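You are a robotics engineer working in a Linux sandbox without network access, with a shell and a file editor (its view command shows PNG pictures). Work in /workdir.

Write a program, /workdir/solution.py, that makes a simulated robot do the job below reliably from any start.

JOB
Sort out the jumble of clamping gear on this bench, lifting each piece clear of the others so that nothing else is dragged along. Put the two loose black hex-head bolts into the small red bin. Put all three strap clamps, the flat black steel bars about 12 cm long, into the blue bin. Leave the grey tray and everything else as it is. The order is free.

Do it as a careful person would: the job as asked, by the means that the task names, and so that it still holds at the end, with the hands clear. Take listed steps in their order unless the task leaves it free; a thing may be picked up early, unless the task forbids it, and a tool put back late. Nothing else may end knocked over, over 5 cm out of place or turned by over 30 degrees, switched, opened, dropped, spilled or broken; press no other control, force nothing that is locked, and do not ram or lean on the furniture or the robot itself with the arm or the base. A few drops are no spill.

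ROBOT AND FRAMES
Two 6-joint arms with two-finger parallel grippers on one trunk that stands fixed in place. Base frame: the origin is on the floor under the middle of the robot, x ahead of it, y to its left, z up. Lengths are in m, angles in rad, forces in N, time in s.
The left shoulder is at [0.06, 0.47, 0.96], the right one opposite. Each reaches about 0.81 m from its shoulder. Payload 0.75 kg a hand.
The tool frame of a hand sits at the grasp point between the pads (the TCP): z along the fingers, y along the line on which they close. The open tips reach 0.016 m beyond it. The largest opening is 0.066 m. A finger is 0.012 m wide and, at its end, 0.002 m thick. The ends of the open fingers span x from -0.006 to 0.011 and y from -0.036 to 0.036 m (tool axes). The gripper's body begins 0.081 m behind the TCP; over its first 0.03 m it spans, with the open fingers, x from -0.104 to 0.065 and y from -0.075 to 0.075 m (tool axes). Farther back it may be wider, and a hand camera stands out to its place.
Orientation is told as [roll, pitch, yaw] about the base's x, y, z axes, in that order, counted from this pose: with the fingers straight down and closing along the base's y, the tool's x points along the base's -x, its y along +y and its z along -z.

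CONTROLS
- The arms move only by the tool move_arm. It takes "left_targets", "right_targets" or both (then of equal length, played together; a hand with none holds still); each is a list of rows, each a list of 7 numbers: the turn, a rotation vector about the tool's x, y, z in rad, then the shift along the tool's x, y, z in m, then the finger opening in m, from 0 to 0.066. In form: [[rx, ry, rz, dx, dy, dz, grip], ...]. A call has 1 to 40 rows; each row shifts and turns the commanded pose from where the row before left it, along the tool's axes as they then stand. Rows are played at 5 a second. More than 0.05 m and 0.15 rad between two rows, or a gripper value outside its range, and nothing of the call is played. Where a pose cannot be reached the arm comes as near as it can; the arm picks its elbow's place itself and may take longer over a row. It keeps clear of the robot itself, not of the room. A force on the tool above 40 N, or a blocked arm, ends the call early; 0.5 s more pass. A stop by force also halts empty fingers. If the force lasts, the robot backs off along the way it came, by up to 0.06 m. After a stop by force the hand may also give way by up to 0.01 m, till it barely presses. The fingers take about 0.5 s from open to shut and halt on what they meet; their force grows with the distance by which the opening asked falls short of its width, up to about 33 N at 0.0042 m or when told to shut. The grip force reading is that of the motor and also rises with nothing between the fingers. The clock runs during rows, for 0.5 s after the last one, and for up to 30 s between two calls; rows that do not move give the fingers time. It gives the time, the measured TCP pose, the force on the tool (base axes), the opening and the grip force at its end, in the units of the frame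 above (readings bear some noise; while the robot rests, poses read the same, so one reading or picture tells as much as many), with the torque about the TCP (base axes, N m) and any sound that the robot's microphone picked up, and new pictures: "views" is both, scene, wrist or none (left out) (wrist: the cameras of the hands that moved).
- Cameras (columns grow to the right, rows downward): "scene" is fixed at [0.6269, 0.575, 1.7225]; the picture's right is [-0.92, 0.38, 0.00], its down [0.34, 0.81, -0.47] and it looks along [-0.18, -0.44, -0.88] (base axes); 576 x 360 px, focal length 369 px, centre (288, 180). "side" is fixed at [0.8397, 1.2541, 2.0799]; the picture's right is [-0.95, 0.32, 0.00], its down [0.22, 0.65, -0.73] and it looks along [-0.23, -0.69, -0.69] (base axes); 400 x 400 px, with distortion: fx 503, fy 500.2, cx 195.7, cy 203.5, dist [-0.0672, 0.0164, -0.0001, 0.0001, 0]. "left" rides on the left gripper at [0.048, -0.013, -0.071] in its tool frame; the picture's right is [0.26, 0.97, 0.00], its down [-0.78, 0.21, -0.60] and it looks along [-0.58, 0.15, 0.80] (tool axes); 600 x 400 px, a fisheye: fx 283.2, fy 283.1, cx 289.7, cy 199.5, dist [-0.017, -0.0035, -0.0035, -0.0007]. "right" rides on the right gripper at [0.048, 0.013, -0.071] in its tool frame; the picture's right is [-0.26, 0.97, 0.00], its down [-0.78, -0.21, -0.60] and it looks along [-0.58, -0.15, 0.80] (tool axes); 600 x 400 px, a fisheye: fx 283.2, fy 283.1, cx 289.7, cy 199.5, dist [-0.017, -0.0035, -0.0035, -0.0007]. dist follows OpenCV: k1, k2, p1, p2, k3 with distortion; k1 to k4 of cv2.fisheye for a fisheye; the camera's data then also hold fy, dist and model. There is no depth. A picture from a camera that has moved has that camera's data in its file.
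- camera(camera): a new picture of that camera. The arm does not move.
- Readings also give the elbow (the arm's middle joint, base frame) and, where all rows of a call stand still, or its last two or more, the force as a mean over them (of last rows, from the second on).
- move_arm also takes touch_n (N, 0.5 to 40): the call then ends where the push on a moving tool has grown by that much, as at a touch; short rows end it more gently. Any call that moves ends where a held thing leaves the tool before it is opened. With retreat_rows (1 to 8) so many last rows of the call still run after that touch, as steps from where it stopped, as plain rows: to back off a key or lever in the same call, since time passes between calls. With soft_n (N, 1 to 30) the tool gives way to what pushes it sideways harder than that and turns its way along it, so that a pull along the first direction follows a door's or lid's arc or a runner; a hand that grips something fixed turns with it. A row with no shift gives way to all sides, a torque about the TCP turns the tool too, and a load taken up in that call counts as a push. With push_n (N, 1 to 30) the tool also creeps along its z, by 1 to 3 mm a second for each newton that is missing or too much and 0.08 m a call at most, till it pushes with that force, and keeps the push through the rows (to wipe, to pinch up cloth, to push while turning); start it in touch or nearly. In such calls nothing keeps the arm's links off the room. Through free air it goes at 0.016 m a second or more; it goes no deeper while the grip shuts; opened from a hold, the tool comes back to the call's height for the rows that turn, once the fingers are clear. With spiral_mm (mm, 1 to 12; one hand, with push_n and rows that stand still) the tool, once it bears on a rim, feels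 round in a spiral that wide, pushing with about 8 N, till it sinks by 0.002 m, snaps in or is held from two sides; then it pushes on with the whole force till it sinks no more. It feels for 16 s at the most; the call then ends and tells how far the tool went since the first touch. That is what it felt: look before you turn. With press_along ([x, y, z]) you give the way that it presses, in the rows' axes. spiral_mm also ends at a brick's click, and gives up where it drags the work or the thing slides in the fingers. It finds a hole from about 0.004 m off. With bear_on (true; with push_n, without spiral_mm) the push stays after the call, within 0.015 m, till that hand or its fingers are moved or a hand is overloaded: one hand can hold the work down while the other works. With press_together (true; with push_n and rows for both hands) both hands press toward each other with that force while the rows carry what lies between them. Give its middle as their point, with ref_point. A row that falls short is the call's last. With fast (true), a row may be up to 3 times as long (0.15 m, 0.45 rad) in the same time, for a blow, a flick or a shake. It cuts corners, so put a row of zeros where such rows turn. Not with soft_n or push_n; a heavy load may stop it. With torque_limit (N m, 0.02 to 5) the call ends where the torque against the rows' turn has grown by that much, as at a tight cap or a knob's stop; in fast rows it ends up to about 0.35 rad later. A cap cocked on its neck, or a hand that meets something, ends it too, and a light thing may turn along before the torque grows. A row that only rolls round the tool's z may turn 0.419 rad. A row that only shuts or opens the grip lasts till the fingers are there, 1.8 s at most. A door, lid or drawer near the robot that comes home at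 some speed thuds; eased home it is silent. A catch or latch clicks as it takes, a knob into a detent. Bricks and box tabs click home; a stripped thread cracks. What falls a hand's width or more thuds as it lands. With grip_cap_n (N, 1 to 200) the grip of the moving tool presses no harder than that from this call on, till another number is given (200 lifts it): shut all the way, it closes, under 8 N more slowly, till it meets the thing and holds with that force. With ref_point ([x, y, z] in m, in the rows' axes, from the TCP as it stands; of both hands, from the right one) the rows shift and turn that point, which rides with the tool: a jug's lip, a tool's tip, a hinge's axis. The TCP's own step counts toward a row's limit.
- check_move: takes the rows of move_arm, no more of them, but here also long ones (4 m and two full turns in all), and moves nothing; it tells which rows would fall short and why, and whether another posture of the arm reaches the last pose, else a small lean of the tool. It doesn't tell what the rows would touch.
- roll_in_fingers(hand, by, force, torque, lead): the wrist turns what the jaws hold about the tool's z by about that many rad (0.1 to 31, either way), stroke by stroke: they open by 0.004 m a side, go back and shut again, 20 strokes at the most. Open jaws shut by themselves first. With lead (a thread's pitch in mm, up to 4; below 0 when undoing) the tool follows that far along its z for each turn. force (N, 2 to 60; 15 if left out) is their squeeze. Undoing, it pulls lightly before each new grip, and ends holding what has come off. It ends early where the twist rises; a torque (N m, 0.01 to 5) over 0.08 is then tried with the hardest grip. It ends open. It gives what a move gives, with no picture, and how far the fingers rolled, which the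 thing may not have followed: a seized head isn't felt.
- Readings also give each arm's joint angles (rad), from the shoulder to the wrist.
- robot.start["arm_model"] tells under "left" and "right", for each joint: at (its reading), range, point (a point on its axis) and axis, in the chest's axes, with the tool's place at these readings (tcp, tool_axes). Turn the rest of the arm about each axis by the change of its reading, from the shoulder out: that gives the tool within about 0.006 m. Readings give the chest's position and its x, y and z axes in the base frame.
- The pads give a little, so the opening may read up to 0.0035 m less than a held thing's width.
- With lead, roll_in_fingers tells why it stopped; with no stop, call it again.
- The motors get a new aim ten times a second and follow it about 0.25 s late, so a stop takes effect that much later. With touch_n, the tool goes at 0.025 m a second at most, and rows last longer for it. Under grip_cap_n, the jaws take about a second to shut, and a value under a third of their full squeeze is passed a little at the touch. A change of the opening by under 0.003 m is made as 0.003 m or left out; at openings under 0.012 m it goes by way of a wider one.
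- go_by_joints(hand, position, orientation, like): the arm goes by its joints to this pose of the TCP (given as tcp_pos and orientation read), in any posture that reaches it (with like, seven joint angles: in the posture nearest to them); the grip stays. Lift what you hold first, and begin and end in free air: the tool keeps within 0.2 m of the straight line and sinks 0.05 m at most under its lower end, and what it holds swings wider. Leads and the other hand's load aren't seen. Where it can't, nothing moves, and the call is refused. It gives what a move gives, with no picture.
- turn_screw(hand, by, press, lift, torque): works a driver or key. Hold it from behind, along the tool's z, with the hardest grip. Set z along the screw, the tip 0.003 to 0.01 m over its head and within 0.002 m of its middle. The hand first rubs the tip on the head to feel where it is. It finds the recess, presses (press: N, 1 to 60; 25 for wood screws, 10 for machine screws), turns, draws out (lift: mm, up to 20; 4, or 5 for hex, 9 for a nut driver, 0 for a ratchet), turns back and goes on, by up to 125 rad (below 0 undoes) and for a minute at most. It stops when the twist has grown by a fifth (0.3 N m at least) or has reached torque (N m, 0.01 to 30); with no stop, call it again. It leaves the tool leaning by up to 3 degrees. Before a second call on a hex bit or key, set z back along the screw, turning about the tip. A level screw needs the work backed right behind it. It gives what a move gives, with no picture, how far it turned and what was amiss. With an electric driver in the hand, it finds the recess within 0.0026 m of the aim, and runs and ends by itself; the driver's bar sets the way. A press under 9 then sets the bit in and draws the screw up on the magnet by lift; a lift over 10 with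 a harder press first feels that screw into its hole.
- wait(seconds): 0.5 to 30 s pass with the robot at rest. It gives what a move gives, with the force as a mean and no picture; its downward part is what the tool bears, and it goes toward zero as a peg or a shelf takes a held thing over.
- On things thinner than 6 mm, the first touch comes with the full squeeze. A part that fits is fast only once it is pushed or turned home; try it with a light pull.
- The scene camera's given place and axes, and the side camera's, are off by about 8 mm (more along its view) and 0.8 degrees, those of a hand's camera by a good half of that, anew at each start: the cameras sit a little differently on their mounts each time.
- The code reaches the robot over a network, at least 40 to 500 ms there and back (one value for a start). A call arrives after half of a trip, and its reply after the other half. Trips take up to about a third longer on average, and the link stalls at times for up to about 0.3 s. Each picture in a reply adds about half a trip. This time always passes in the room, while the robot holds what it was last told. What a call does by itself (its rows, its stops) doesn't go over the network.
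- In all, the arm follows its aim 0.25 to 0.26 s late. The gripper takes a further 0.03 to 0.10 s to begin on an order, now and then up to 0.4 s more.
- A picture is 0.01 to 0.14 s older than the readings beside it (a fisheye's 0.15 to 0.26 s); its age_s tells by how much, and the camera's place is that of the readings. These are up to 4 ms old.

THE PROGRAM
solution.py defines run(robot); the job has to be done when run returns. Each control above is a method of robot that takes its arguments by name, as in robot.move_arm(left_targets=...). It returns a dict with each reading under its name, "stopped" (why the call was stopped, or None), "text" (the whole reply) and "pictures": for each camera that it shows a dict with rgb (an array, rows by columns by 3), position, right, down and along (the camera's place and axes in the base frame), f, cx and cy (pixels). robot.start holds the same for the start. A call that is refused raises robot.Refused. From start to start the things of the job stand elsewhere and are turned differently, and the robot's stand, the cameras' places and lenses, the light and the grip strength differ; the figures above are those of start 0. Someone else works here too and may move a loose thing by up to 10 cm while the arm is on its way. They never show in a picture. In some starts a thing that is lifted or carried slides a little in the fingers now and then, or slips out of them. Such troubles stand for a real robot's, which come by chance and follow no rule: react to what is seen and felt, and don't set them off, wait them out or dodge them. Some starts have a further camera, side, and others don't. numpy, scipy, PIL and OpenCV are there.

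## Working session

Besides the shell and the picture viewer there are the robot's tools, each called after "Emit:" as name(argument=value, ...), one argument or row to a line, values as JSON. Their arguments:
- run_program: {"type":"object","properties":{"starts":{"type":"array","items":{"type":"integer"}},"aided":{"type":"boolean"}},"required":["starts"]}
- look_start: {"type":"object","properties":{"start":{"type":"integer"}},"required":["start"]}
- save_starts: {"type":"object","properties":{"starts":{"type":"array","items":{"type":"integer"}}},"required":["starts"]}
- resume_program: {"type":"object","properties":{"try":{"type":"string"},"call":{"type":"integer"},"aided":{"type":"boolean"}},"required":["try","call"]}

Start 0 reads:
t: 0.0
left_tcp_pos: [0.3179, 0.1571, 1.0343]
left_orientation: [0.009, 0.005, 0.0]
left_contact_force: [-0.4, -0.3, 1.0]
left_moment: [0.02, 0.03, 0.03]
left_gripper_width: 0.0659
left_grasp_force: 0.2
left_joint angles: [0.881, 0.164, 0.0, 1.447, 0.0, 1.541, 0.881]
left_elbow: [0.129, 0.3869, 1.246]
right_tcp_pos: [0.3256, -0.1381, 1.0339]
right_orientation: [-0.009, 0.009, 0.0]
right_contact_force: [-0.2, 0.0, 1.0]
right_moment: [-0.01, 0.01, -0.01]
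right_gripper_width: 0.0659
right_grasp_force: 0.1
right_joint angles: [0.895, 0.234, 0.0, 1.351, 0.002, 1.569, 0.894]
right_elbow: [0.1402, -0.371, 1.2379]
chest position: [-0.0001, 0.0, 0.9599]
chest axes: [[1.0, 0.0, 0.0], [0.0, 1.0, 0.0], [0.0, 0.0, 1.0]]
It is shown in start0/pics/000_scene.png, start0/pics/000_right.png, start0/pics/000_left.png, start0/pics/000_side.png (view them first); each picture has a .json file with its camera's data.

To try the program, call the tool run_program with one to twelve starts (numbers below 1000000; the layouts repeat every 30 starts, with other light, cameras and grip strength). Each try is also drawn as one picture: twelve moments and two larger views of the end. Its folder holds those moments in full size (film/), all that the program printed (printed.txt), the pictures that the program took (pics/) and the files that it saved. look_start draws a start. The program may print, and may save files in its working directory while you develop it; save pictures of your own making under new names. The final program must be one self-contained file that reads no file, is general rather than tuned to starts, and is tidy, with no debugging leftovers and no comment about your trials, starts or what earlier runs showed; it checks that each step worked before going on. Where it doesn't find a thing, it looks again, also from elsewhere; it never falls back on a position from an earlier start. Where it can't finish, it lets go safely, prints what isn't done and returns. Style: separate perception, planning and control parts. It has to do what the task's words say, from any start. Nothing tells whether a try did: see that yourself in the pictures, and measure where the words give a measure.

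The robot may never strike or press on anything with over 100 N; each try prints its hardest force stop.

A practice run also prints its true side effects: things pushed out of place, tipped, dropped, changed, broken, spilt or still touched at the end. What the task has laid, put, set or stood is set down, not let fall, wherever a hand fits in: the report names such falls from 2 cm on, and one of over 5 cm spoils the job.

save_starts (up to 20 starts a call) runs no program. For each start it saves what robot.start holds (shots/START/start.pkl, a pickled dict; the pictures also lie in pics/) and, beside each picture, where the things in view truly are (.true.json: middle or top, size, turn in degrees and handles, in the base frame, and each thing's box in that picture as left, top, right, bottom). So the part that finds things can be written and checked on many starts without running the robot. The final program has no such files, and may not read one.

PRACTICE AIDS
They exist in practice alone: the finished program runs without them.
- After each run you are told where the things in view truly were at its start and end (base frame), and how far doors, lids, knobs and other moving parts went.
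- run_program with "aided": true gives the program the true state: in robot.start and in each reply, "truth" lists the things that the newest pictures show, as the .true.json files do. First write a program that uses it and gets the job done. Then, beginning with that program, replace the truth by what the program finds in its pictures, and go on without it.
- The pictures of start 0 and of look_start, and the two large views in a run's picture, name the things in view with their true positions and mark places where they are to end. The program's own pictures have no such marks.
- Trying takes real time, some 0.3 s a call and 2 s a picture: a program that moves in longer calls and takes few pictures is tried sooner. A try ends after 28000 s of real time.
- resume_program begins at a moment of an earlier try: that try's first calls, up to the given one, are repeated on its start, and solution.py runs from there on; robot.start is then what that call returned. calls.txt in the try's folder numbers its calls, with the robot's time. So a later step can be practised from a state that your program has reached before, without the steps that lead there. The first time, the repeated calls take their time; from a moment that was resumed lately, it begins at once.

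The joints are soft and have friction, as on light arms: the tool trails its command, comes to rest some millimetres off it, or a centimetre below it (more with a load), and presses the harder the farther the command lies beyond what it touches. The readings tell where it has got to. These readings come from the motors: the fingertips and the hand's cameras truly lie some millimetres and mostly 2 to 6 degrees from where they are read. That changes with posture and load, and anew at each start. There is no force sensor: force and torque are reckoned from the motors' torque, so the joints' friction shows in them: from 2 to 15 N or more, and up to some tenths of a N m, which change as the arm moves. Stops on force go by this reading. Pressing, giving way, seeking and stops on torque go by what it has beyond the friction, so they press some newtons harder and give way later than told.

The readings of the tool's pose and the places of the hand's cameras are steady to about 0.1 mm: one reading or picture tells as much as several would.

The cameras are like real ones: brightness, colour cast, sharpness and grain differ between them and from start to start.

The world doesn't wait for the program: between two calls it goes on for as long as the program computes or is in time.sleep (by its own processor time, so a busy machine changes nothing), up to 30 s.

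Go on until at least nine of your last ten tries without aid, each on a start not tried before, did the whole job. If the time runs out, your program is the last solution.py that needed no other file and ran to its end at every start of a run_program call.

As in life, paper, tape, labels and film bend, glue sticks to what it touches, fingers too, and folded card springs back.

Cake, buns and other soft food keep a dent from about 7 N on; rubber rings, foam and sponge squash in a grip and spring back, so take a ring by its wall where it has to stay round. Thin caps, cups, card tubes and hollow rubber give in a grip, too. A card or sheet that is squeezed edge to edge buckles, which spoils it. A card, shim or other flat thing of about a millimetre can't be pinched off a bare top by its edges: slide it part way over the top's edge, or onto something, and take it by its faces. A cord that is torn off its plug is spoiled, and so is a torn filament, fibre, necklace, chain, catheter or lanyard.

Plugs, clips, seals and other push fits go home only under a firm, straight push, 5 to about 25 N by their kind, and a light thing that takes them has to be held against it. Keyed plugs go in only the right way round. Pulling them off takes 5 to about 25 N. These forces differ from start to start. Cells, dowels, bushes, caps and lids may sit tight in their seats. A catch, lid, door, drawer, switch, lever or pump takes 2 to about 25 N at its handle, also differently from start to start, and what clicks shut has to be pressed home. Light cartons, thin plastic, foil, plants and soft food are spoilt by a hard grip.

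```bash
cd /workdir; ls -laR . | head -50; for f in start0/pics/*.json; do echo $f; cat $f; echo; done; nproc; free -g; python3 -c "import cv2, scipy, numpy; print(cv2.__version__, scipy.__version__, numpy.__version__)"; pip list 2>/dev/null
```

```text
.:
total 16
drwxr-xr-x  4 agent agent 4096 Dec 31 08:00 .
drwxr-xr-x 22 root  root  4096 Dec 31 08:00 ..
drwxr-xr-x  2 agent agent 4096 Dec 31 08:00 pics
drwxr-xr-x  3 agent agent 4096 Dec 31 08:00 start0

./pics:
total 8
drwxr-xr-x 2 agent agent 4096 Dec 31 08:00 .
drwxr-xr-x 4 agent agent 4096 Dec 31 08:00 ..

./start0:
total 12
drwxr-xr-x 3 agent agent 4096 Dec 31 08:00 .
drwxr-xr-x 4 agent agent 4096 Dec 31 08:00 ..
drwxr-xr-x 2 agent agent 4096 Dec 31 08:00 pics

./start0/pics:
total 1292
drwxr-xr-x 2 agent agent   4096 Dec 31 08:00 .
drwxr-xr-x 3 agent agent   4096 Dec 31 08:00 ..
-rw-r--r-- 1 agent agent    275 Jan  1  1970 000_left.json
-rw-r--r-- 1 agent agent 402056 Jan  1  1970 000_left.png
-rw-r--r-- 1 agent agent    278 Jan  1  1970 000_right.json
-rw-r--r-- 1 agent agent 308573 Jan  1  1970 000_right.png
-rw-r--r-- 1 agent agent    196 Jan  1  1970 000_scene.json
-rw-r--r-- 1 agent agent 314093 Jan  1  1970 000_scene.png
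-rw-r--r-- 1 agent agent    277 Jan  1  1970 000_side.json
-rw-r--r-- 1 agent agent 264386 Jan  1  1970 000_side.png
start0/pics/000_left.json
{"position": [0.2698, 0.1447, 1.1047], "right": [-0.2557, 0.9667, 0.0129], "down": [0.7795, 0.1981, 0.5943], "along": [0.572, 0.1619, -0.8041], "f": 283.2, "cx": 289.7, "cy": 199.5, "fy": 283.1, "dist": [-0.017, -0.0035, -0.0035, -0.0007], "model": "fisheye", "age_s": 0.194}
start0/pics/000_right.json
{"position": [0.2791, -0.1258, 1.1046], "right": [0.2563, 0.9665, -0.007], "down": [0.7808, -0.2028, 0.5909], "along": [0.5696, -0.1569, -0.8067], "f": 283.2, "cx": 289.7, "cy": 199.5, "fy": 283.1, "dist": [-0.017, -0.0035, -0.0035, -0.0007], "model": "fisheye", "age_s": 0.226}
start0/pics/000_scene.json
{"position": [0.6269, 0.575, 1.7225], "right": [-0.9242, 0.3818, 0.0], "down": [0.3362, 0.8138, -0.4741], "along": [-0.181, -0.4382, -0.8805], "f": 369.2, "cx": 288.0, "cy": 180.0, "age_s": 0.113}
start0/pics/000_side.json
{"position": [0.8397, 1.2541, 2.0799], "right": [-0.9473, 0.3203, 0.0], "down": [0.2199, 0.6504, -0.7271], "along": [-0.2329, -0.6888, -0.6865], "f": 503.0, "cx": 195.7, "cy": 203.5, "fy": 500.2, "dist": [-0.0672, 0.0164, -0.0001, 0.0001, 0], "model": "radial", "age_s": 0.115}
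2
               total        used        free      shared  buff/cache   available
Mem:               3           0           3           0           0           3
Swap:              0           0           0
4.12.0 1.16.1 2.3.5
```

View /workdir/start0/pics/000_scene.png

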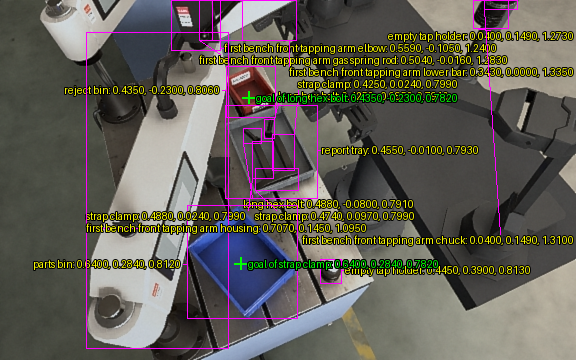

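View /workdir/start0/pics/000_right.png

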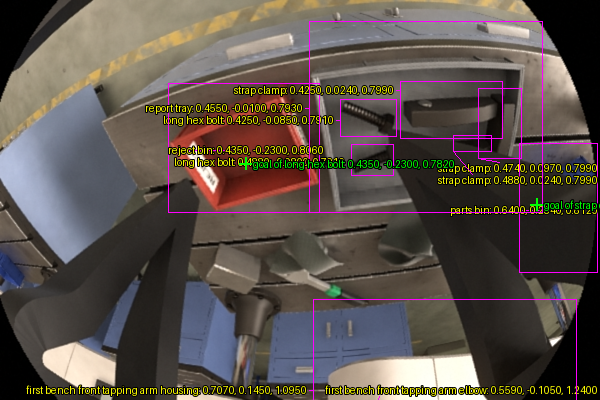

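View /workdir/start0/pics/000_left.png

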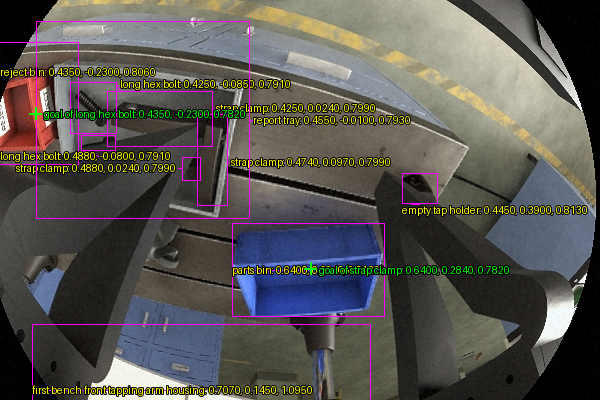

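View /workdir/start0/pics/000_side.png

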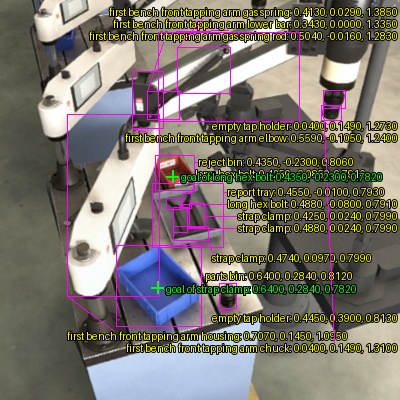

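Emit:
save_starts(
  starts=[0,1,2,3,4,5,6,7,8,9,10,11,12,13,14,15,16,17,18,19],
)

```text
shots/0: start.pkl, pics/000_scene.true.json, pics/000_right.true.json, pics/000_left.true.json, pics/000_side.true.json
shots/1: start.pkl, pics/000_scene.true.json, pics/000_right.true.json, pics/000_left.true.json, pics/000_side.true.json
shots/2: start.pkl, pics/000_scene.true.json, pics/000_right.true.json, pics/000_left.true.json, pics/000_side.true.json
shots/3: start.pkl, pics/000_scene.true.json, pics/000_right.true.json, pics/000_left.true.json, pics/000_side.true.json
shots/4: start.pkl, pics/000_scene.true.json, pics/000_right.true.json, pics/000_left.true.json, pics/000_side.true.json
shots/5: start.pkl, pics/000_scene.true.json, pics/000_right.true.json, pics/000_left.true.json, pics/000_side.true.json
shots/6: start.pkl, pics/000_scene.true.json, pics/000_right.true.json, pics/000_left.true.json, pics/000_side.true.json
shots/7: start.pkl, pics/000_scene.true.json, pics/000_right.true.json, pics/000_left.true.json, pics/000_side.true.json
shots/8: start.pkl, pics/000_scene.true.json, pics/000_right.true.json, pics/000_left.true.json, pics/000_side.true.json
shots/9: start.pkl, pics/000_scene.true.json, pics/000_right.true.json, pics/000_left.true.json, pics/000_side.true.json
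shots/10: start.pkl, pics/000_scene.true.json, pics/000_right.true.json, pics/000_left.true.json, pics/000_side.true.json
shots/11: start.pkl, pics/000_scene.true.json, pics/000_right.true.json, pics/000_left.true.json, pics/000_side.true.json
shots/12: start.pkl, pics/000_scene.true.json, pics/000_right.true.json, pics/000_left.true.json, pics/000_side.true.json
shots/13: start.pkl, pics/000_scene.true.json, pics/000_right.true.json, pics/000_left.true.json, pics/000_side.true.json
shots/14: start.pkl, pics/000_scene.true.json, pics/000_right.true.json, pics/000_left.true.json, pics/000_side.true.json
shots/15: start.pkl, pics/000_scene.true.json, pics/000_right.true.json, pics/000_left.true.json, pics/000_side.true.json
shots/16: start.pkl, pics/000_scene.true.json, pics/000_right.true.json, pics/000_left.true.json, pics/000_side.true.json
shots/17: start.pkl, pics/000_scene.true.json, pics/000_right.true.json, pics/000_left.true.json, pics/000_side.true.json
shots/18: start.pkl, pics/000_scene.true.json, pics/000_right.true.json, pics/000_left.true.json, pics/000_side.true.json
shots/19: start.pkl, pics/000_scene.true.json, pics/000_right.true.json, pics/000_left.true.json, pics/000_side.true.json
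```

Emit:
save_starts(
  starts=[20,21,22,23,24,25,26,27,28,29],
)

```text
shots/20: start.pkl, pics/000_scene.true.json, pics/000_right.true.json, pics/000_left.true.json, pics/000_side.true.json
shots/21: start.pkl, pics/000_scene.true.json, pics/000_right.true.json, pics/000_left.true.json, pics/000_side.true.json
shots/22: start.pkl, pics/000_scene.true.json, pics/000_right.true.json, pics/000_left.true.json, pics/000_side.true.json
shots/23: start.pkl, pics/000_scene.true.json, pics/000_right.true.json, pics/000_left.true.json, pics/000_side.true.json
shots/24: start.pkl, pics/000_scene.true.json, pics/000_right.true.json, pics/000_left.true.json, pics/000_side.true.json
shots/25: start.pkl, pics/000_scene.true.json, pics/000_right.true.json, pics/000_left.true.json, pics/000_side.true.json
shots/26: start.pkl, pics/000_scene.true.json, pics/000_right.true.json, pics/000_left.true.json, pics/000_side.true.json
shots/27: start.pkl, pics/000_scene.true.json, pics/000_right.true.json, pics/000_left.true.json, pics/000_side.true.json
shots/28: start.pkl, pics/000_scene.true.json, pics/000_right.true.json, pics/000_left.true.json, pics/000_side.true.json
shots/29: start.pkl, pics/000_scene.true.json, pics/000_right.true.json, pics/000_left.true.json, pics/000_side.true.json
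```

```bash
cd /workdir; mkdir -p dev v; cat > dev/mont.py <<'E'
import cv2, numpy as np, sys
def mont(files, cols, scale=1.0, out='v/m.png', labels=None):
    ims=[]
    for i,f in enumerate(files):
        im=cv2.imread(f) if isinstance(f,str) else f
        im=cv2.resize(im,None,fx=scale,fy=scale,interpolation=cv2.INTER_CUBIC if scale>1 else cv2.INTER_AREA)
        if labels: cv2.putText(im,str(labels[i]),(5,20),0,0.6,(0,255,255),2)
        ims.append(im)
    h=max(i.shape[0] for i in ims); w=max(i.shape[1] for i in ims)
    rows=(len(ims)+cols-1)//cols
    M=np.zeros((rows*h,cols*w,3),np.uint8)
    for k,i in enumerate(ims):
        M[k//cols*h:k//cols*h+i.shape[0],k%cols*w:k%cols*w+i.shape[1]]=i
    cv2.imwrite(out,M)
E
python3 -c "
import sys; sys.path.insert(0,'dev')
from mont import *
mont(['shots/0/pics/000_%s.png'%c for c in ['scene','side','left','right']],2,1.6,'v/a.png')
"
python3 - <<'E'
import json,glob
for s in range(20):
    T={}
    for f in glob.glob(f'/workdir/shots/{s}/pics/*.true.json'):
        for t in json.load(open(f))['things']:
            T[(t['name'],tuple(t['centre']))]=t
    print('---',s)
    for k in sorted(T):
        t=T[k]
        if 'size' in t: print('  ',t['name'],t['centre'],t['size'],t['yaw'],t['tilt'],t['foot_top_z'])
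E
```

```text
--- 0
   empty tap holder [0.04, 0.149, 1.273] [0.049, 0.049, 0.075] -180.0 180 [1.235, 1.31]
   empty tap holder [0.445, 0.39, 0.813] [0.049, 0.049, 0.075] 180.0 180 [0.776, 0.851]
   long hex bolt [0.425, -0.085, 0.791] [0.062, 0.028, 0.025] -120.0 0 [0.779, 0.804]
   long hex bolt [0.488, -0.08, 0.791] [0.062, 0.028, 0.025] -70.0 0 [0.779, 0.804]
   parts bin [0.64, 0.284, 0.812] [0.157, 0.212, 0.072] -160.0 0 [0.776, 0.848]
   reject bin [0.435, -0.23, 0.806] [0.102, 0.132, 0.06] -171.0 0 [0.776, 0.836]
   report tray [0.455, -0.01, 0.793] [0.252, 0.182, 0.035] -90.0 0 [0.776, 0.811]
   strap clamp [0.425, 0.024, 0.799] [0.124, 0.02, 0.04] -90.0 0 [0.779, 0.819]
   strap clamp [0.474, 0.097, 0.799] [0.124, 0.02, 0.04] 180.0 0 [0.779, 0.819]
   strap clamp [0.488, 0.024, 0.799] [0.124, 0.02, 0.04] -90.0 0 [0.779, 0.819]
--- 1
   empty tap holder [0.395, 0.44, 0.813] [0.049, 0.049, 0.075] 180.0 180 [0.776, 0.851]
   long hex bolt [0.375, -0.035, 0.791] [0.062, 0.028, 0.025] -120.0 0 [0.779, 0.804]
   long hex bolt [0.438, -0.03, 0.791] [0.062, 0.028, 0.025] -70.0 0 [0.779, 0.804]
   parts bin [0.618, 0.356, 0.812] [0.157, 0.212, 0.072] 28.0 0 [0.776, 0.848]
   reject bin [0.347, -0.189, 0.806] [0.102, 0.132, 0.06] 102.0 0 [0.776, 0.836]
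   report tray [0.405, 0.04, 0.793] [0.252, 0.182, 0.035] -90.0 0 [0.776, 0.811]
   strap clamp [0.375, 0.074, 0.799] [0.124, 0.02, 0.04] -90.0 0 [0.779, 0.819]
   strap clamp [0.424, 0.147, 0.799] [0.124, 0.02, 0.04] 180.0 0 [0.779, 0.819]
   strap clamp [0.438, 0.074, 0.799] [0.124, 0.02, 0.04] -90.0 0 [0.779, 0.819]
--- 2
   empty tap holder [-0.01, 0.149, 1.273] [0.049, 0.049, 0.075] -180.0 180 [1.235, 1.31]
   long hex bolt [0.375, -0.085, 0.791] [0.062, 0.028, 0.025] -120.0 0 [0.779, 0.804]
   long hex bolt [0.438, -0.08, 0.791] [0.062, 0.028, 0.025] -70.0 0 [0.779, 0.804]
   parts bin [0.667, 0.209, 0.812] [0.157, 0.212, 0.072] -113.0 0 [0.776, 0.848]
   reject bin [0.412, -0.341, 0.806] [0.102, 0.132, 0.06] 18.0 0 [0.776, 0.836]
   report tray [0.405, -0.01, 0.793] [0.252, 0.182, 0.035] -90.0 0 [0.776, 0.811]
   strap clamp [0.375, 0.024, 0.799] [0.124, 0.02, 0.04] -90.0 0 [0.779, 0.819]
   strap clamp [0.424, 0.097, 0.799] [0.124, 0.02, 0.04] 180.0 0 [0.779, 0.819]
   strap clamp [0.438, 0.024, 0.799] [0.124, 0.02, 0.04] -90.0 0 [0.779, 0.819]
--- 3
   empty tap holder [0.395, 0.39, 0.813] [0.049, 0.049, 0.075] 180.0 180 [0.776, 0.851]
   long hex bolt [0.375, -0.085, 0.791] [0.062, 0.028, 0.025] -120.0 0 [0.779, 0.804]
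   long hex bolt [0.438, -0.08, 0.791] [0.062, 0.028, 0.025] -70.0 0 [0.779, 0.804]
   parts bin [0.609, 0.264, 0.812] [0.157, 0.212, 0.072] -34.0 0 [0.776, 0.848]
   reject bin [0.382, -0.399, 0.806] [0.102, 0.132, 0.06] 134.0 0 [0.776, 0.836]
   report tray [0.405, -0.01, 0.793] [0.252, 0.182, 0.035] -90.0 0 [0.776, 0.811]
   strap clamp [0.375, 0.024, 0.799] [0.124, 0.02, 0.04] -90.0 0 [0.779, 0.819]
   strap clamp [0.424, 0.097, 0.799] [0.124, 0.02, 0.04] 180.0 0 [0.779, 0.819]
   strap clamp [0.438, 0.024, 0.799] [0.124, 0.02, 0.04] -90.0 0 [0.779, 0.819]
--- 4
   empty tap holder [0.04, 0.149, 1.273] [0.049, 0.049, 0.075] -180.0 180 [1.235, 1.31]
   empty tap holder [0.445, 0.39, 0.813] [0.049, 0.049, 0.075] 180.0 180 [0.776, 0.851]
   long hex bolt [0.425, -0.085, 0.791] [0.062, 0.028, 0.025] -120.0 0 [0.779, 0.804]
   long hex bolt [0.488, -0.08, 0.791] [0.062, 0.028, 0.025] -70.0 0 [0.779, 0.804]
   parts bin [0.651, 0.289, 0.812] [0.157, 0.212, 0.072] 84.0 0 [0.776, 0.848]
   reject bin [0.527, -0.289, 0.806] [0.102, 0.132, 0.06] 105.0 0 [0.776, 0.836]
   report tray [0.455, -0.01, 0.793] [0.252, 0.182, 0.035] -90.0 0 [0.776, 0.811]
   strap clamp [0.425, 0.024, 0.799] [0.124, 0.02, 0.04] -90.0 0 [0.779, 0.819]
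   strap clamp [0.474, 0.097, 0.799] [0.124, 0.02, 0.04] 180.0 0 [0.779, 0.819]
   strap clamp [0.488, 0.024, 0.799] [0.124, 0.02, 0.04] -90.0 0 [0.779, 0.819]
--- 5
   empty tap holder [0.295, 0.44, 0.813] [0.049, 0.049, 0.075] 180.0 180 [0.776, 0.851]
   long hex bolt [0.275, -0.035, 0.791] [0.062, 0.028, 0.025] -120.0 0 [0.779, 0.804]
   long hex bolt [0.338, -0.03, 0.791] [0.062, 0.028, 0.025] -70.0 0 [0.779, 0.804]
   parts bin [0.598, 0.275, 0.812] [0.157, 0.212, 0.072] -86.0 0 [0.776, 0.848]
   reject bin [0.348, -0.196, 0.806] [0.102, 0.132, 0.06] 114.0 0 [0.776, 0.836]
   report tray [0.305, 0.04, 0.793] [0.252, 0.182, 0.035] -90.0 0 [0.776, 0.811]
   strap clamp [0.275, 0.074, 0.799] [0.124, 0.02, 0.04] -90.0 0 [0.779, 0.819]
   strap clamp [0.324, 0.147, 0.799] [0.124, 0.02, 0.04] 180.0 0 [0.779, 0.819]
   strap clamp [0.338, 0.074, 0.799] [0.124, 0.02, 0.04] -90.0 0 [0.779, 0.819]
--- 6
   empty tap holder [0.04, 0.149, 1.273] [0.049, 0.049, 0.075] -180.0 180 [1.235, 1.31]
   empty tap holder [0.445, 0.39, 0.813] [0.049, 0.049, 0.075] 180.0 180 [0.776, 0.851]
   long hex bolt [0.425, -0.085, 0.791] [0.062, 0.028, 0.025] -120.0 0 [0.779, 0.804]
   long hex bolt [0.488, -0.08, 0.791] [0.062, 0.028, 0.025] -70.0 0 [0.779, 0.804]
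   parts bin [0.641, 0.301, 0.812] [0.157, 0.212, 0.072] 161.0 0 [0.776, 0.848]
   reject bin [0.386, -0.26, 0.806] [0.102, 0.132, 0.06] -172.0 0 [0.776, 0.836]
   report tray [0.455, -0.01, 0.793] [0.252, 0.182, 0.035] -90.0 0 [0.776, 0.811]
   strap clamp [0.425, 0.024, 0.799] [0.124, 0.02, 0.04] -90.0 0 [0.779, 0.819]
   strap clamp [0.474, 0.097, 0.799] [0.124, 0.02, 0.04] 180.0 0 [0.779, 0.819]
   strap clamp [0.488, 0.024, 0.799] [0.124, 0.02, 0.04] -90.0 0 [0.779, 0.819]
--- 7
   empty tap holder [0.395, 0.39, 0.813] [0.049, 0.049, 0.075] 180.0 180 [0.776, 0.851]
   long hex bolt [0.375, -0.085, 0.791] [0.062, 0.028, 0.025] -120.0 0 [0.779, 0.804]
   long hex bolt [0.438, -0.08, 0.791] [0.062, 0.028, 0.025] -70.0 0 [0.779, 0.804]
   parts bin [0.601, 0.279, 0.812] [0.157, 0.212, 0.072] 118.0 0 [0.776, 0.848]
   reject bin [0.489, -0.262, 0.806] [0.102, 0.132, 0.06] -14.0 0 [0.776, 0.836]
   report tray [0.405, -0.01, 0.793] [0.252, 0.182, 0.035] -90.0 0 [0.776, 0.811]
   strap clamp [0.375, 0.024, 0.799] [0.124, 0.02, 0.04] -90.0 0 [0.779, 0.819]
   strap clamp [0.424, 0.097, 0.799] [0.124, 0.02, 0.04] 180.0 0 [0.779, 0.819]
   strap clamp [0.438, 0.024, 0.799] [0.124, 0.02, 0.04] -90.0 0 [0.779, 0.819]
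--- 8
   empty tap holder [0.09, 0.098, 1.273] [0.049, 0.049, 0.075] 180.0 180 [1.235, 1.31]
   empty tap holder [0.495, 0.34, 0.813] [0.049, 0.049, 0.075] 180.0 180 [0.776, 0.851]
   long hex bolt [0.475, -0.135, 0.791] [0.062, 0.028, 0.025] -120.0 0 [0.779, 0.804]
   long hex bolt [0.538, -0.13, 0.791] [0.062, 0.028, 0.025] -70.0 0 [0.779, 0.804]
   parts bin [0.707, 0.224, 0.812] [0.157, 0.212, 0.072] 80.0 0 [0.776, 0.848]
   reject bin [0.46, -0.416, 0.806] [0.102, 0.132, 0.06] 176.0 0 [0.776, 0.836]
   report tray [0.505, -0.06, 0.793] [0.252, 0.182, 0.035] -90.0 0 [0.776, 0.811]
   strap clamp [0.475, -0.026, 0.799] [0.124, 0.02, 0.04] -90.0 0 [0.779, 0.819]
   strap clamp [0.524, 0.047, 0.799] [0.124, 0.02, 0.04] 180.0 0 [0.779, 0.819]
   strap clamp [0.538, -0.026, 0.799] [0.124, 0.02, 0.04] -90.0 0 [0.779, 0.819]
--- 9
   empty tap holder [0.445, 0.44, 0.813] [0.049, 0.049, 0.075] 180.0 180 [0.776, 0.851]
   long hex bolt [0.425, -0.035, 0.791] [0.062, 0.028, 0.025] -120.0 0 [0.779, 0.804]
   long hex bolt [0.488, -0.03, 0.791] [0.062, 0.028, 0.025] -70.0 0 [0.779, 0.804]
   parts bin [0.617, 0.336, 0.812] [0.157, 0.212, 0.072] -129.0 0 [0.776, 0.848]
   reject bin [0.406, -0.198, 0.806] [0.102, 0.132, 0.06] -116.0 0 [0.776, 0.836]
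   report tray [0.455, 0.04, 0.793] [0.252, 0.182, 0.035] -90.0 0 [0.776, 0.811]
   strap clamp [0.425, 0.074, 0.799] [0.124, 0.02, 0.04] -90.0 0 [0.779, 0.819]
   strap clamp [0.474, 0.147, 0.799] [0.124, 0.02, 0.04] 180.0 0 [0.779, 0.819]
   strap clamp [0.488, 0.074, 0.799] [0.124, 0.02, 0.04] -90.0 0 [0.779, 0.819]
--- 10
   empty tap holder [-0.01, 0.149, 1.273] [0.049, 0.049, 0.075] 180.0 180 [1.235, 1.31]
   empty tap holder [0.395, 0.39, 0.813] [0.049, 0.049, 0.075] 180.0 180 [0.776, 0.851]
   long hex bolt [0.375, -0.085, 0.791] [0.062, 0.028, 0.025] -120.0 0 [0.779, 0.804]
   long hex bolt [0.438, -0.08, 0.791] [0.062, 0.028, 0.025] -70.0 0 [0.779, 0.804]
   parts bin [0.569, 0.294, 0.812] [0.157, 0.212, 0.072] -131.0 0 [0.776, 0.848]
   reject bin [0.461, -0.315, 0.806] [0.102, 0.132, 0.06] 91.0 0 [0.776, 0.836]
   report tray [0.405, -0.01, 0.793] [0.252, 0.182, 0.035] -90.0 0 [0.776, 0.811]
   strap clamp [0.375, 0.024, 0.799] [0.124, 0.02, 0.04] -90.0 0 [0.779, 0.819]
   strap clamp [0.424, 0.097, 0.799] [0.124, 0.02, 0.04] 180.0 0 [0.779, 0.819]
   strap clamp [0.438, 0.024, 0.799] [0.124, 0.02, 0.04] -90.0 0 [0.779, 0.819]
--- 11
   empty tap holder [-0.01, 0.149, 1.273] [0.049, 0.049, 0.075] 180.0 180 [1.235, 1.31]
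   empty tap holder [0.395, 0.39, 0.813] [0.049, 0.049, 0.075] 180.0 180 [0.776, 0.851]
   long hex bolt [0.375, -0.085, 0.791] [0.062, 0.028, 0.025] -120.0 0 [0.779, 0.804]
   long hex bolt [0.438, -0.08, 0.791] [0.062, 0.028, 0.025] -70.0 0 [0.779, 0.804]
   parts bin [0.55, 0.361, 0.812] [0.157, 0.212, 0.072] 165.0 0 [0.776, 0.848]
   reject bin [0.391, -0.307, 0.806] [0.102, 0.132, 0.06] 173.0 0 [0.776, 0.836]
   report tray [0.405, -0.01, 0.793] [0.252, 0.182, 0.035] -90.0 0 [0.776, 0.811]
   strap clamp [0.375, 0.024, 0.799] [0.124, 0.02, 0.04] -90.0 0 [0.779, 0.819]
   strap clamp [0.424, 0.097, 0.799] [0.124, 0.02, 0.04] 180.0 0 [0.779, 0.819]
   strap clamp [0.438, 0.024, 0.799] [0.124, 0.02, 0.04] -90.0 0 [0.779, 0.819]
--- 12
   empty tap holder [-0.01, 0.149, 1.273] [0.049, 0.049, 0.075] 180.0 180 [1.235, 1.31]
   empty tap holder [0.395, 0.39, 0.813] [0.049, 0.049, 0.075] 180.0 180 [0.776, 0.851]
   long hex bolt [0.375, -0.085, 0.791] [0.062, 0.028, 0.025] -120.0 0 [0.779, 0.804]
   long hex bolt [0.438, -0.08, 0.791] [0.062, 0.028, 0.025] -70.0 0 [0.779, 0.804]
   parts bin [0.566, 0.303, 0.812] [0.157, 0.212, 0.072] -157.0 0 [0.776, 0.848]
   reject bin [0.369, -0.279, 0.806] [0.102, 0.132, 0.06] 152.0 0 [0.776, 0.836]
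   report tray [0.405, -0.01, 0.793] [0.252, 0.182, 0.035] -90.0 0 [0.776, 0.811]
   strap clamp [0.375, 0.024, 0.799] [0.124, 0.02, 0.04] -90.0 0 [0.779, 0.819]
   strap clamp [0.424, 0.097, 0.799] [0.124, 0.02, 0.04] 180.0 0 [0.779, 0.819]
   strap clamp [0.438, 0.024, 0.799] [0.124, 0.02, 0.04] -90.0 0 [0.779, 0.819]
--- 13
   empty tap holder [-0.01, 0.149, 1.273] [0.049, 0.049, 0.075] -180.0 180 [1.235, 1.31]
   empty tap holder [0.395, 0.39, 0.813] [0.049, 0.049, 0.075] 180.0 180 [0.776, 0.851]
   long hex bolt [0.375, -0.085, 0.791] [0.062, 0.028, 0.025] -120.0 0 [0.779, 0.804]
   long hex bolt [0.438, -0.08, 0.791] [0.062, 0.028, 0.025] -70.0 0 [0.779, 0.804]
   parts bin [0.602, 0.278, 0.812] [0.157, 0.212, 0.072] -53.0 0 [0.776, 0.848]
   reject bin [0.441, -0.372, 0.806] [0.102, 0.132, 0.06] -88.0 0 [0.776, 0.836]
   report tray [0.405, -0.01, 0.793] [0.252, 0.182, 0.035] -90.0 0 [0.776, 0.811]
   strap clamp [0.375, 0.024, 0.799] [0.124, 0.02, 0.04] -90.0 0 [0.779, 0.819]
   strap clamp [0.424, 0.097, 0.799] [0.124, 0.02, 0.04] 180.0 0 [0.779, 0.819]
   strap clamp [0.438, 0.024, 0.799] [0.124, 0.02, 0.04] -90.0 0 [0.779, 0.819]
--- 14
   empty tap holder [0.395, 0.44, 0.813] [0.049, 0.049, 0.075] 180.0 180 [0.776, 0.851]
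   long hex bolt [0.375, -0.035, 0.791] [0.062, 0.028, 0.025] -120.0 0 [0.779, 0.804]
   long hex bolt [0.438, -0.03, 0.791] [0.062, 0.028, 0.025] -70.0 0 [0.779, 0.804]
   parts bin [0.566, 0.305, 0.812] [0.157, 0.212, 0.072] 98.0 0 [0.776, 0.848]
   reject bin [0.356, -0.281, 0.806] [0.102, 0.132, 0.06] -71.0 0 [0.776, 0.836]
   report tray [0.405, 0.04, 0.793] [0.252, 0.182, 0.035] -90.0 0 [0.776, 0.811]
   strap clamp [0.375, 0.074, 0.799] [0.124, 0.02, 0.04] -90.0 0 [0.779, 0.819]
   strap clamp [0.424, 0.147, 0.799] [0.124, 0.02, 0.04] 180.0 0 [0.779, 0.819]
   strap clamp [0.438, 0.074, 0.799] [0.124, 0.02, 0.04] -90.0 0 [0.779, 0.819]
--- 15
   empty tap holder [-0.01, 0.199, 1.273] [0.049, 0.049, 0.075] 180.0 180 [1.235, 1.31]
   empty tap holder [0.395, 0.44, 0.813] [0.049, 0.049, 0.075] 180.0 180 [0.776, 0.851]
   long hex bolt [0.375, -0.035, 0.791] [0.062, 0.028, 0.025] -120.0 0 [0.779, 0.804]
   long hex bolt [0.438, -0.03, 0.791] [0.062, 0.028, 0.025] -70.0 0 [0.779, 0.804]
   parts bin [0.633, 0.245, 0.812] [0.157, 0.212, 0.072] 118.0 0 [0.776, 0.848]
   reject bin [0.349, -0.314, 0.806] [0.102, 0.132, 0.06] -33.0 0 [0.776, 0.836]
   report tray [0.405, 0.04, 0.793] [0.252, 0.182, 0.035] -90.0 0 [0.776, 0.811]
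   strap clamp [0.375, 0.074, 0.799] [0.124, 0.02, 0.04] -90.0 0 [0.779, 0.819]
   strap clamp [0.424, 0.147, 0.799] [0.124, 0.02, 0.04] 180.0 0 [0.779, 0.819]
   strap clamp [0.438, 0.074, 0.799] [0.124, 0.02, 0.04] -90.0 0 [0.779, 0.819]
--- 16
   empty tap holder [0.04, 0.148, 1.273] [0.049, 0.049, 0.075] 180.0 180 [1.235, 1.31]
   empty tap holder [0.445, 0.39, 0.813] [0.049, 0.049, 0.075] 180.0 180 [0.776, 0.851]
   long hex bolt [0.425, -0.085, 0.791] [0.062, 0.028, 0.025] -120.0 0 [0.779, 0.804]
   long hex bolt [0.488, -0.08, 0.791] [0.062, 0.028, 0.025] -70.0 0 [0.779, 0.804]
   parts bin [0.648, 0.325, 0.812] [0.157, 0.212, 0.072] 80.0 0 [0.776, 0.848]
   reject bin [0.428, -0.376, 0.806] [0.102, 0.132, 0.06] 116.0 0 [0.776, 0.836]
   report tray [0.455, -0.01, 0.793] [0.252, 0.182, 0.035] -90.0 0 [0.776, 0.811]
   strap clamp [0.425, 0.024, 0.799] [0.124, 0.02, 0.04] -90.0 0 [0.779, 0.819]
   strap clamp [0.474, 0.097, 0.799] [0.124, 0.02, 0.04] 180.0 0 [0.779, 0.819]
   strap clamp [0.488, 0.024, 0.799] [0.124, 0.02, 0.04] -90.0 0 [0.779, 0.819]
--- 17
   empty tap holder [-0.01, 0.149, 1.273] [0.049, 0.049, 0.075] 180.0 180 [1.235, 1.31]
   empty tap holder [0.395, 0.39, 0.813] [0.049, 0.049, 0.075] 180.0 180 [0.776, 0.851]
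   long hex bolt [0.375, -0.085, 0.791] [0.062, 0.028, 0.025] -120.0 0 [0.779, 0.804]
   long hex bolt [0.438, -0.08, 0.791] [0.062, 0.028, 0.025] -70.0 0 [0.779, 0.804]
   parts bin [0.69, 0.198, 0.812] [0.157, 0.212, 0.072] 47.0 0 [0.776, 0.848]
   reject bin [0.423, -0.387, 0.806] [0.102, 0.132, 0.06] -99.0 0 [0.776, 0.836]
   report tray [0.405, -0.01, 0.793] [0.252, 0.182, 0.035] -90.0 0 [0.776, 0.811]
   strap clamp [0.375, 0.024, 0.799] [0.124, 0.02, 0.04] -90.0 0 [0.779, 0.819]
   strap clamp [0.424, 0.097, 0.799] [0.124, 0.02, 0.04] 180.0 0 [0.779, 0.819]
   strap clamp [0.438, 0.024, 0.799] [0.124, 0.02, 0.04] -90.0 0 [0.779, 0.819]
--- 18
   empty tap holder [0.09, 0.099, 1.273] [0.049, 0.049, 0.075] -180.0 180 [1.235, 1.31]
   empty tap holder [0.495, 0.34, 0.813] [0.049, 0.049, 0.075] 180.0 180 [0.776, 0.851]
   long hex bolt [0.475, -0.135, 0.791] [0.062, 0.028, 0.025] -120.0 0 [0.779, 0.804]
   long hex bolt [0.538, -0.13, 0.791] [0.062, 0.028, 0.025] -70.0 0 [0.779, 0.804]
   parts bin [0.704, 0.229, 0.812] [0.157, 0.212, 0.072] 138.0 0 [0.776, 0.848]
   reject bin [0.506, -0.372, 0.806] [0.102, 0.132, 0.06] 137.0 0 [0.776, 0.836]
   report tray [0.505, -0.06, 0.793] [0.252, 0.182, 0.035] -90.0 0 [0.776, 0.811]
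   strap clamp [0.475, -0.026, 0.799] [0.124, 0.02, 0.04] -90.0 0 [0.779, 0.819]
   strap clamp [0.524, 0.047, 0.799] [0.124, 0.02, 0.04] 180.0 0 [0.779, 0.819]
   strap clamp [0.538, -0.026, 0.799] [0.124, 0.02, 0.04] -90.0 0 [0.779, 0.819]
--- 19
   empty tap holder [0.04, 0.149, 1.273] [0.049, 0.049, 0.075] -180.0 180 [1.235, 1.31]
   empty tap holder [0.445, 0.39, 0.813] [0.049, 0.049, 0.075] 180.0 180 [0.776, 0.851]
   long hex bolt [0.425, -0.085, 0.791] [0.062, 0.028, 0.025] -120.0 0 [0.779, 0.804]
   long hex bolt [0.488, -0.08, 0.791] [0.062, 0.028, 0.025] -70.0 0 [0.779, 0.804]
   parts bin [0.681, 0.21, 0.812] [0.157, 0.212, 0.072] 166.0 0 [0.776, 0.848]
   reject bin [0.39, -0.237, 0.806] [0.102, 0.132, 0.06] 170.0 0 [0.776, 0.836]
   report tray [0.455, -0.01, 0.793] [0.252, 0.182, 0.035] -90.0 0 [0.776, 0.811]
   strap clamp [0.425, 0.024, 0.799] [0.124, 0.02, 0.04] -90.0 0 [0.779, 0.819]
   strap clamp [0.474, 0.097, 0.799] [0.124, 0.02, 0.04] 180.0 0 [0.779, 0.819]
   strap clamp [0.488, 0.024, 0.799] [0.124, 0.02, 0.04] -90.0 0 [0.779, 0.819]
```

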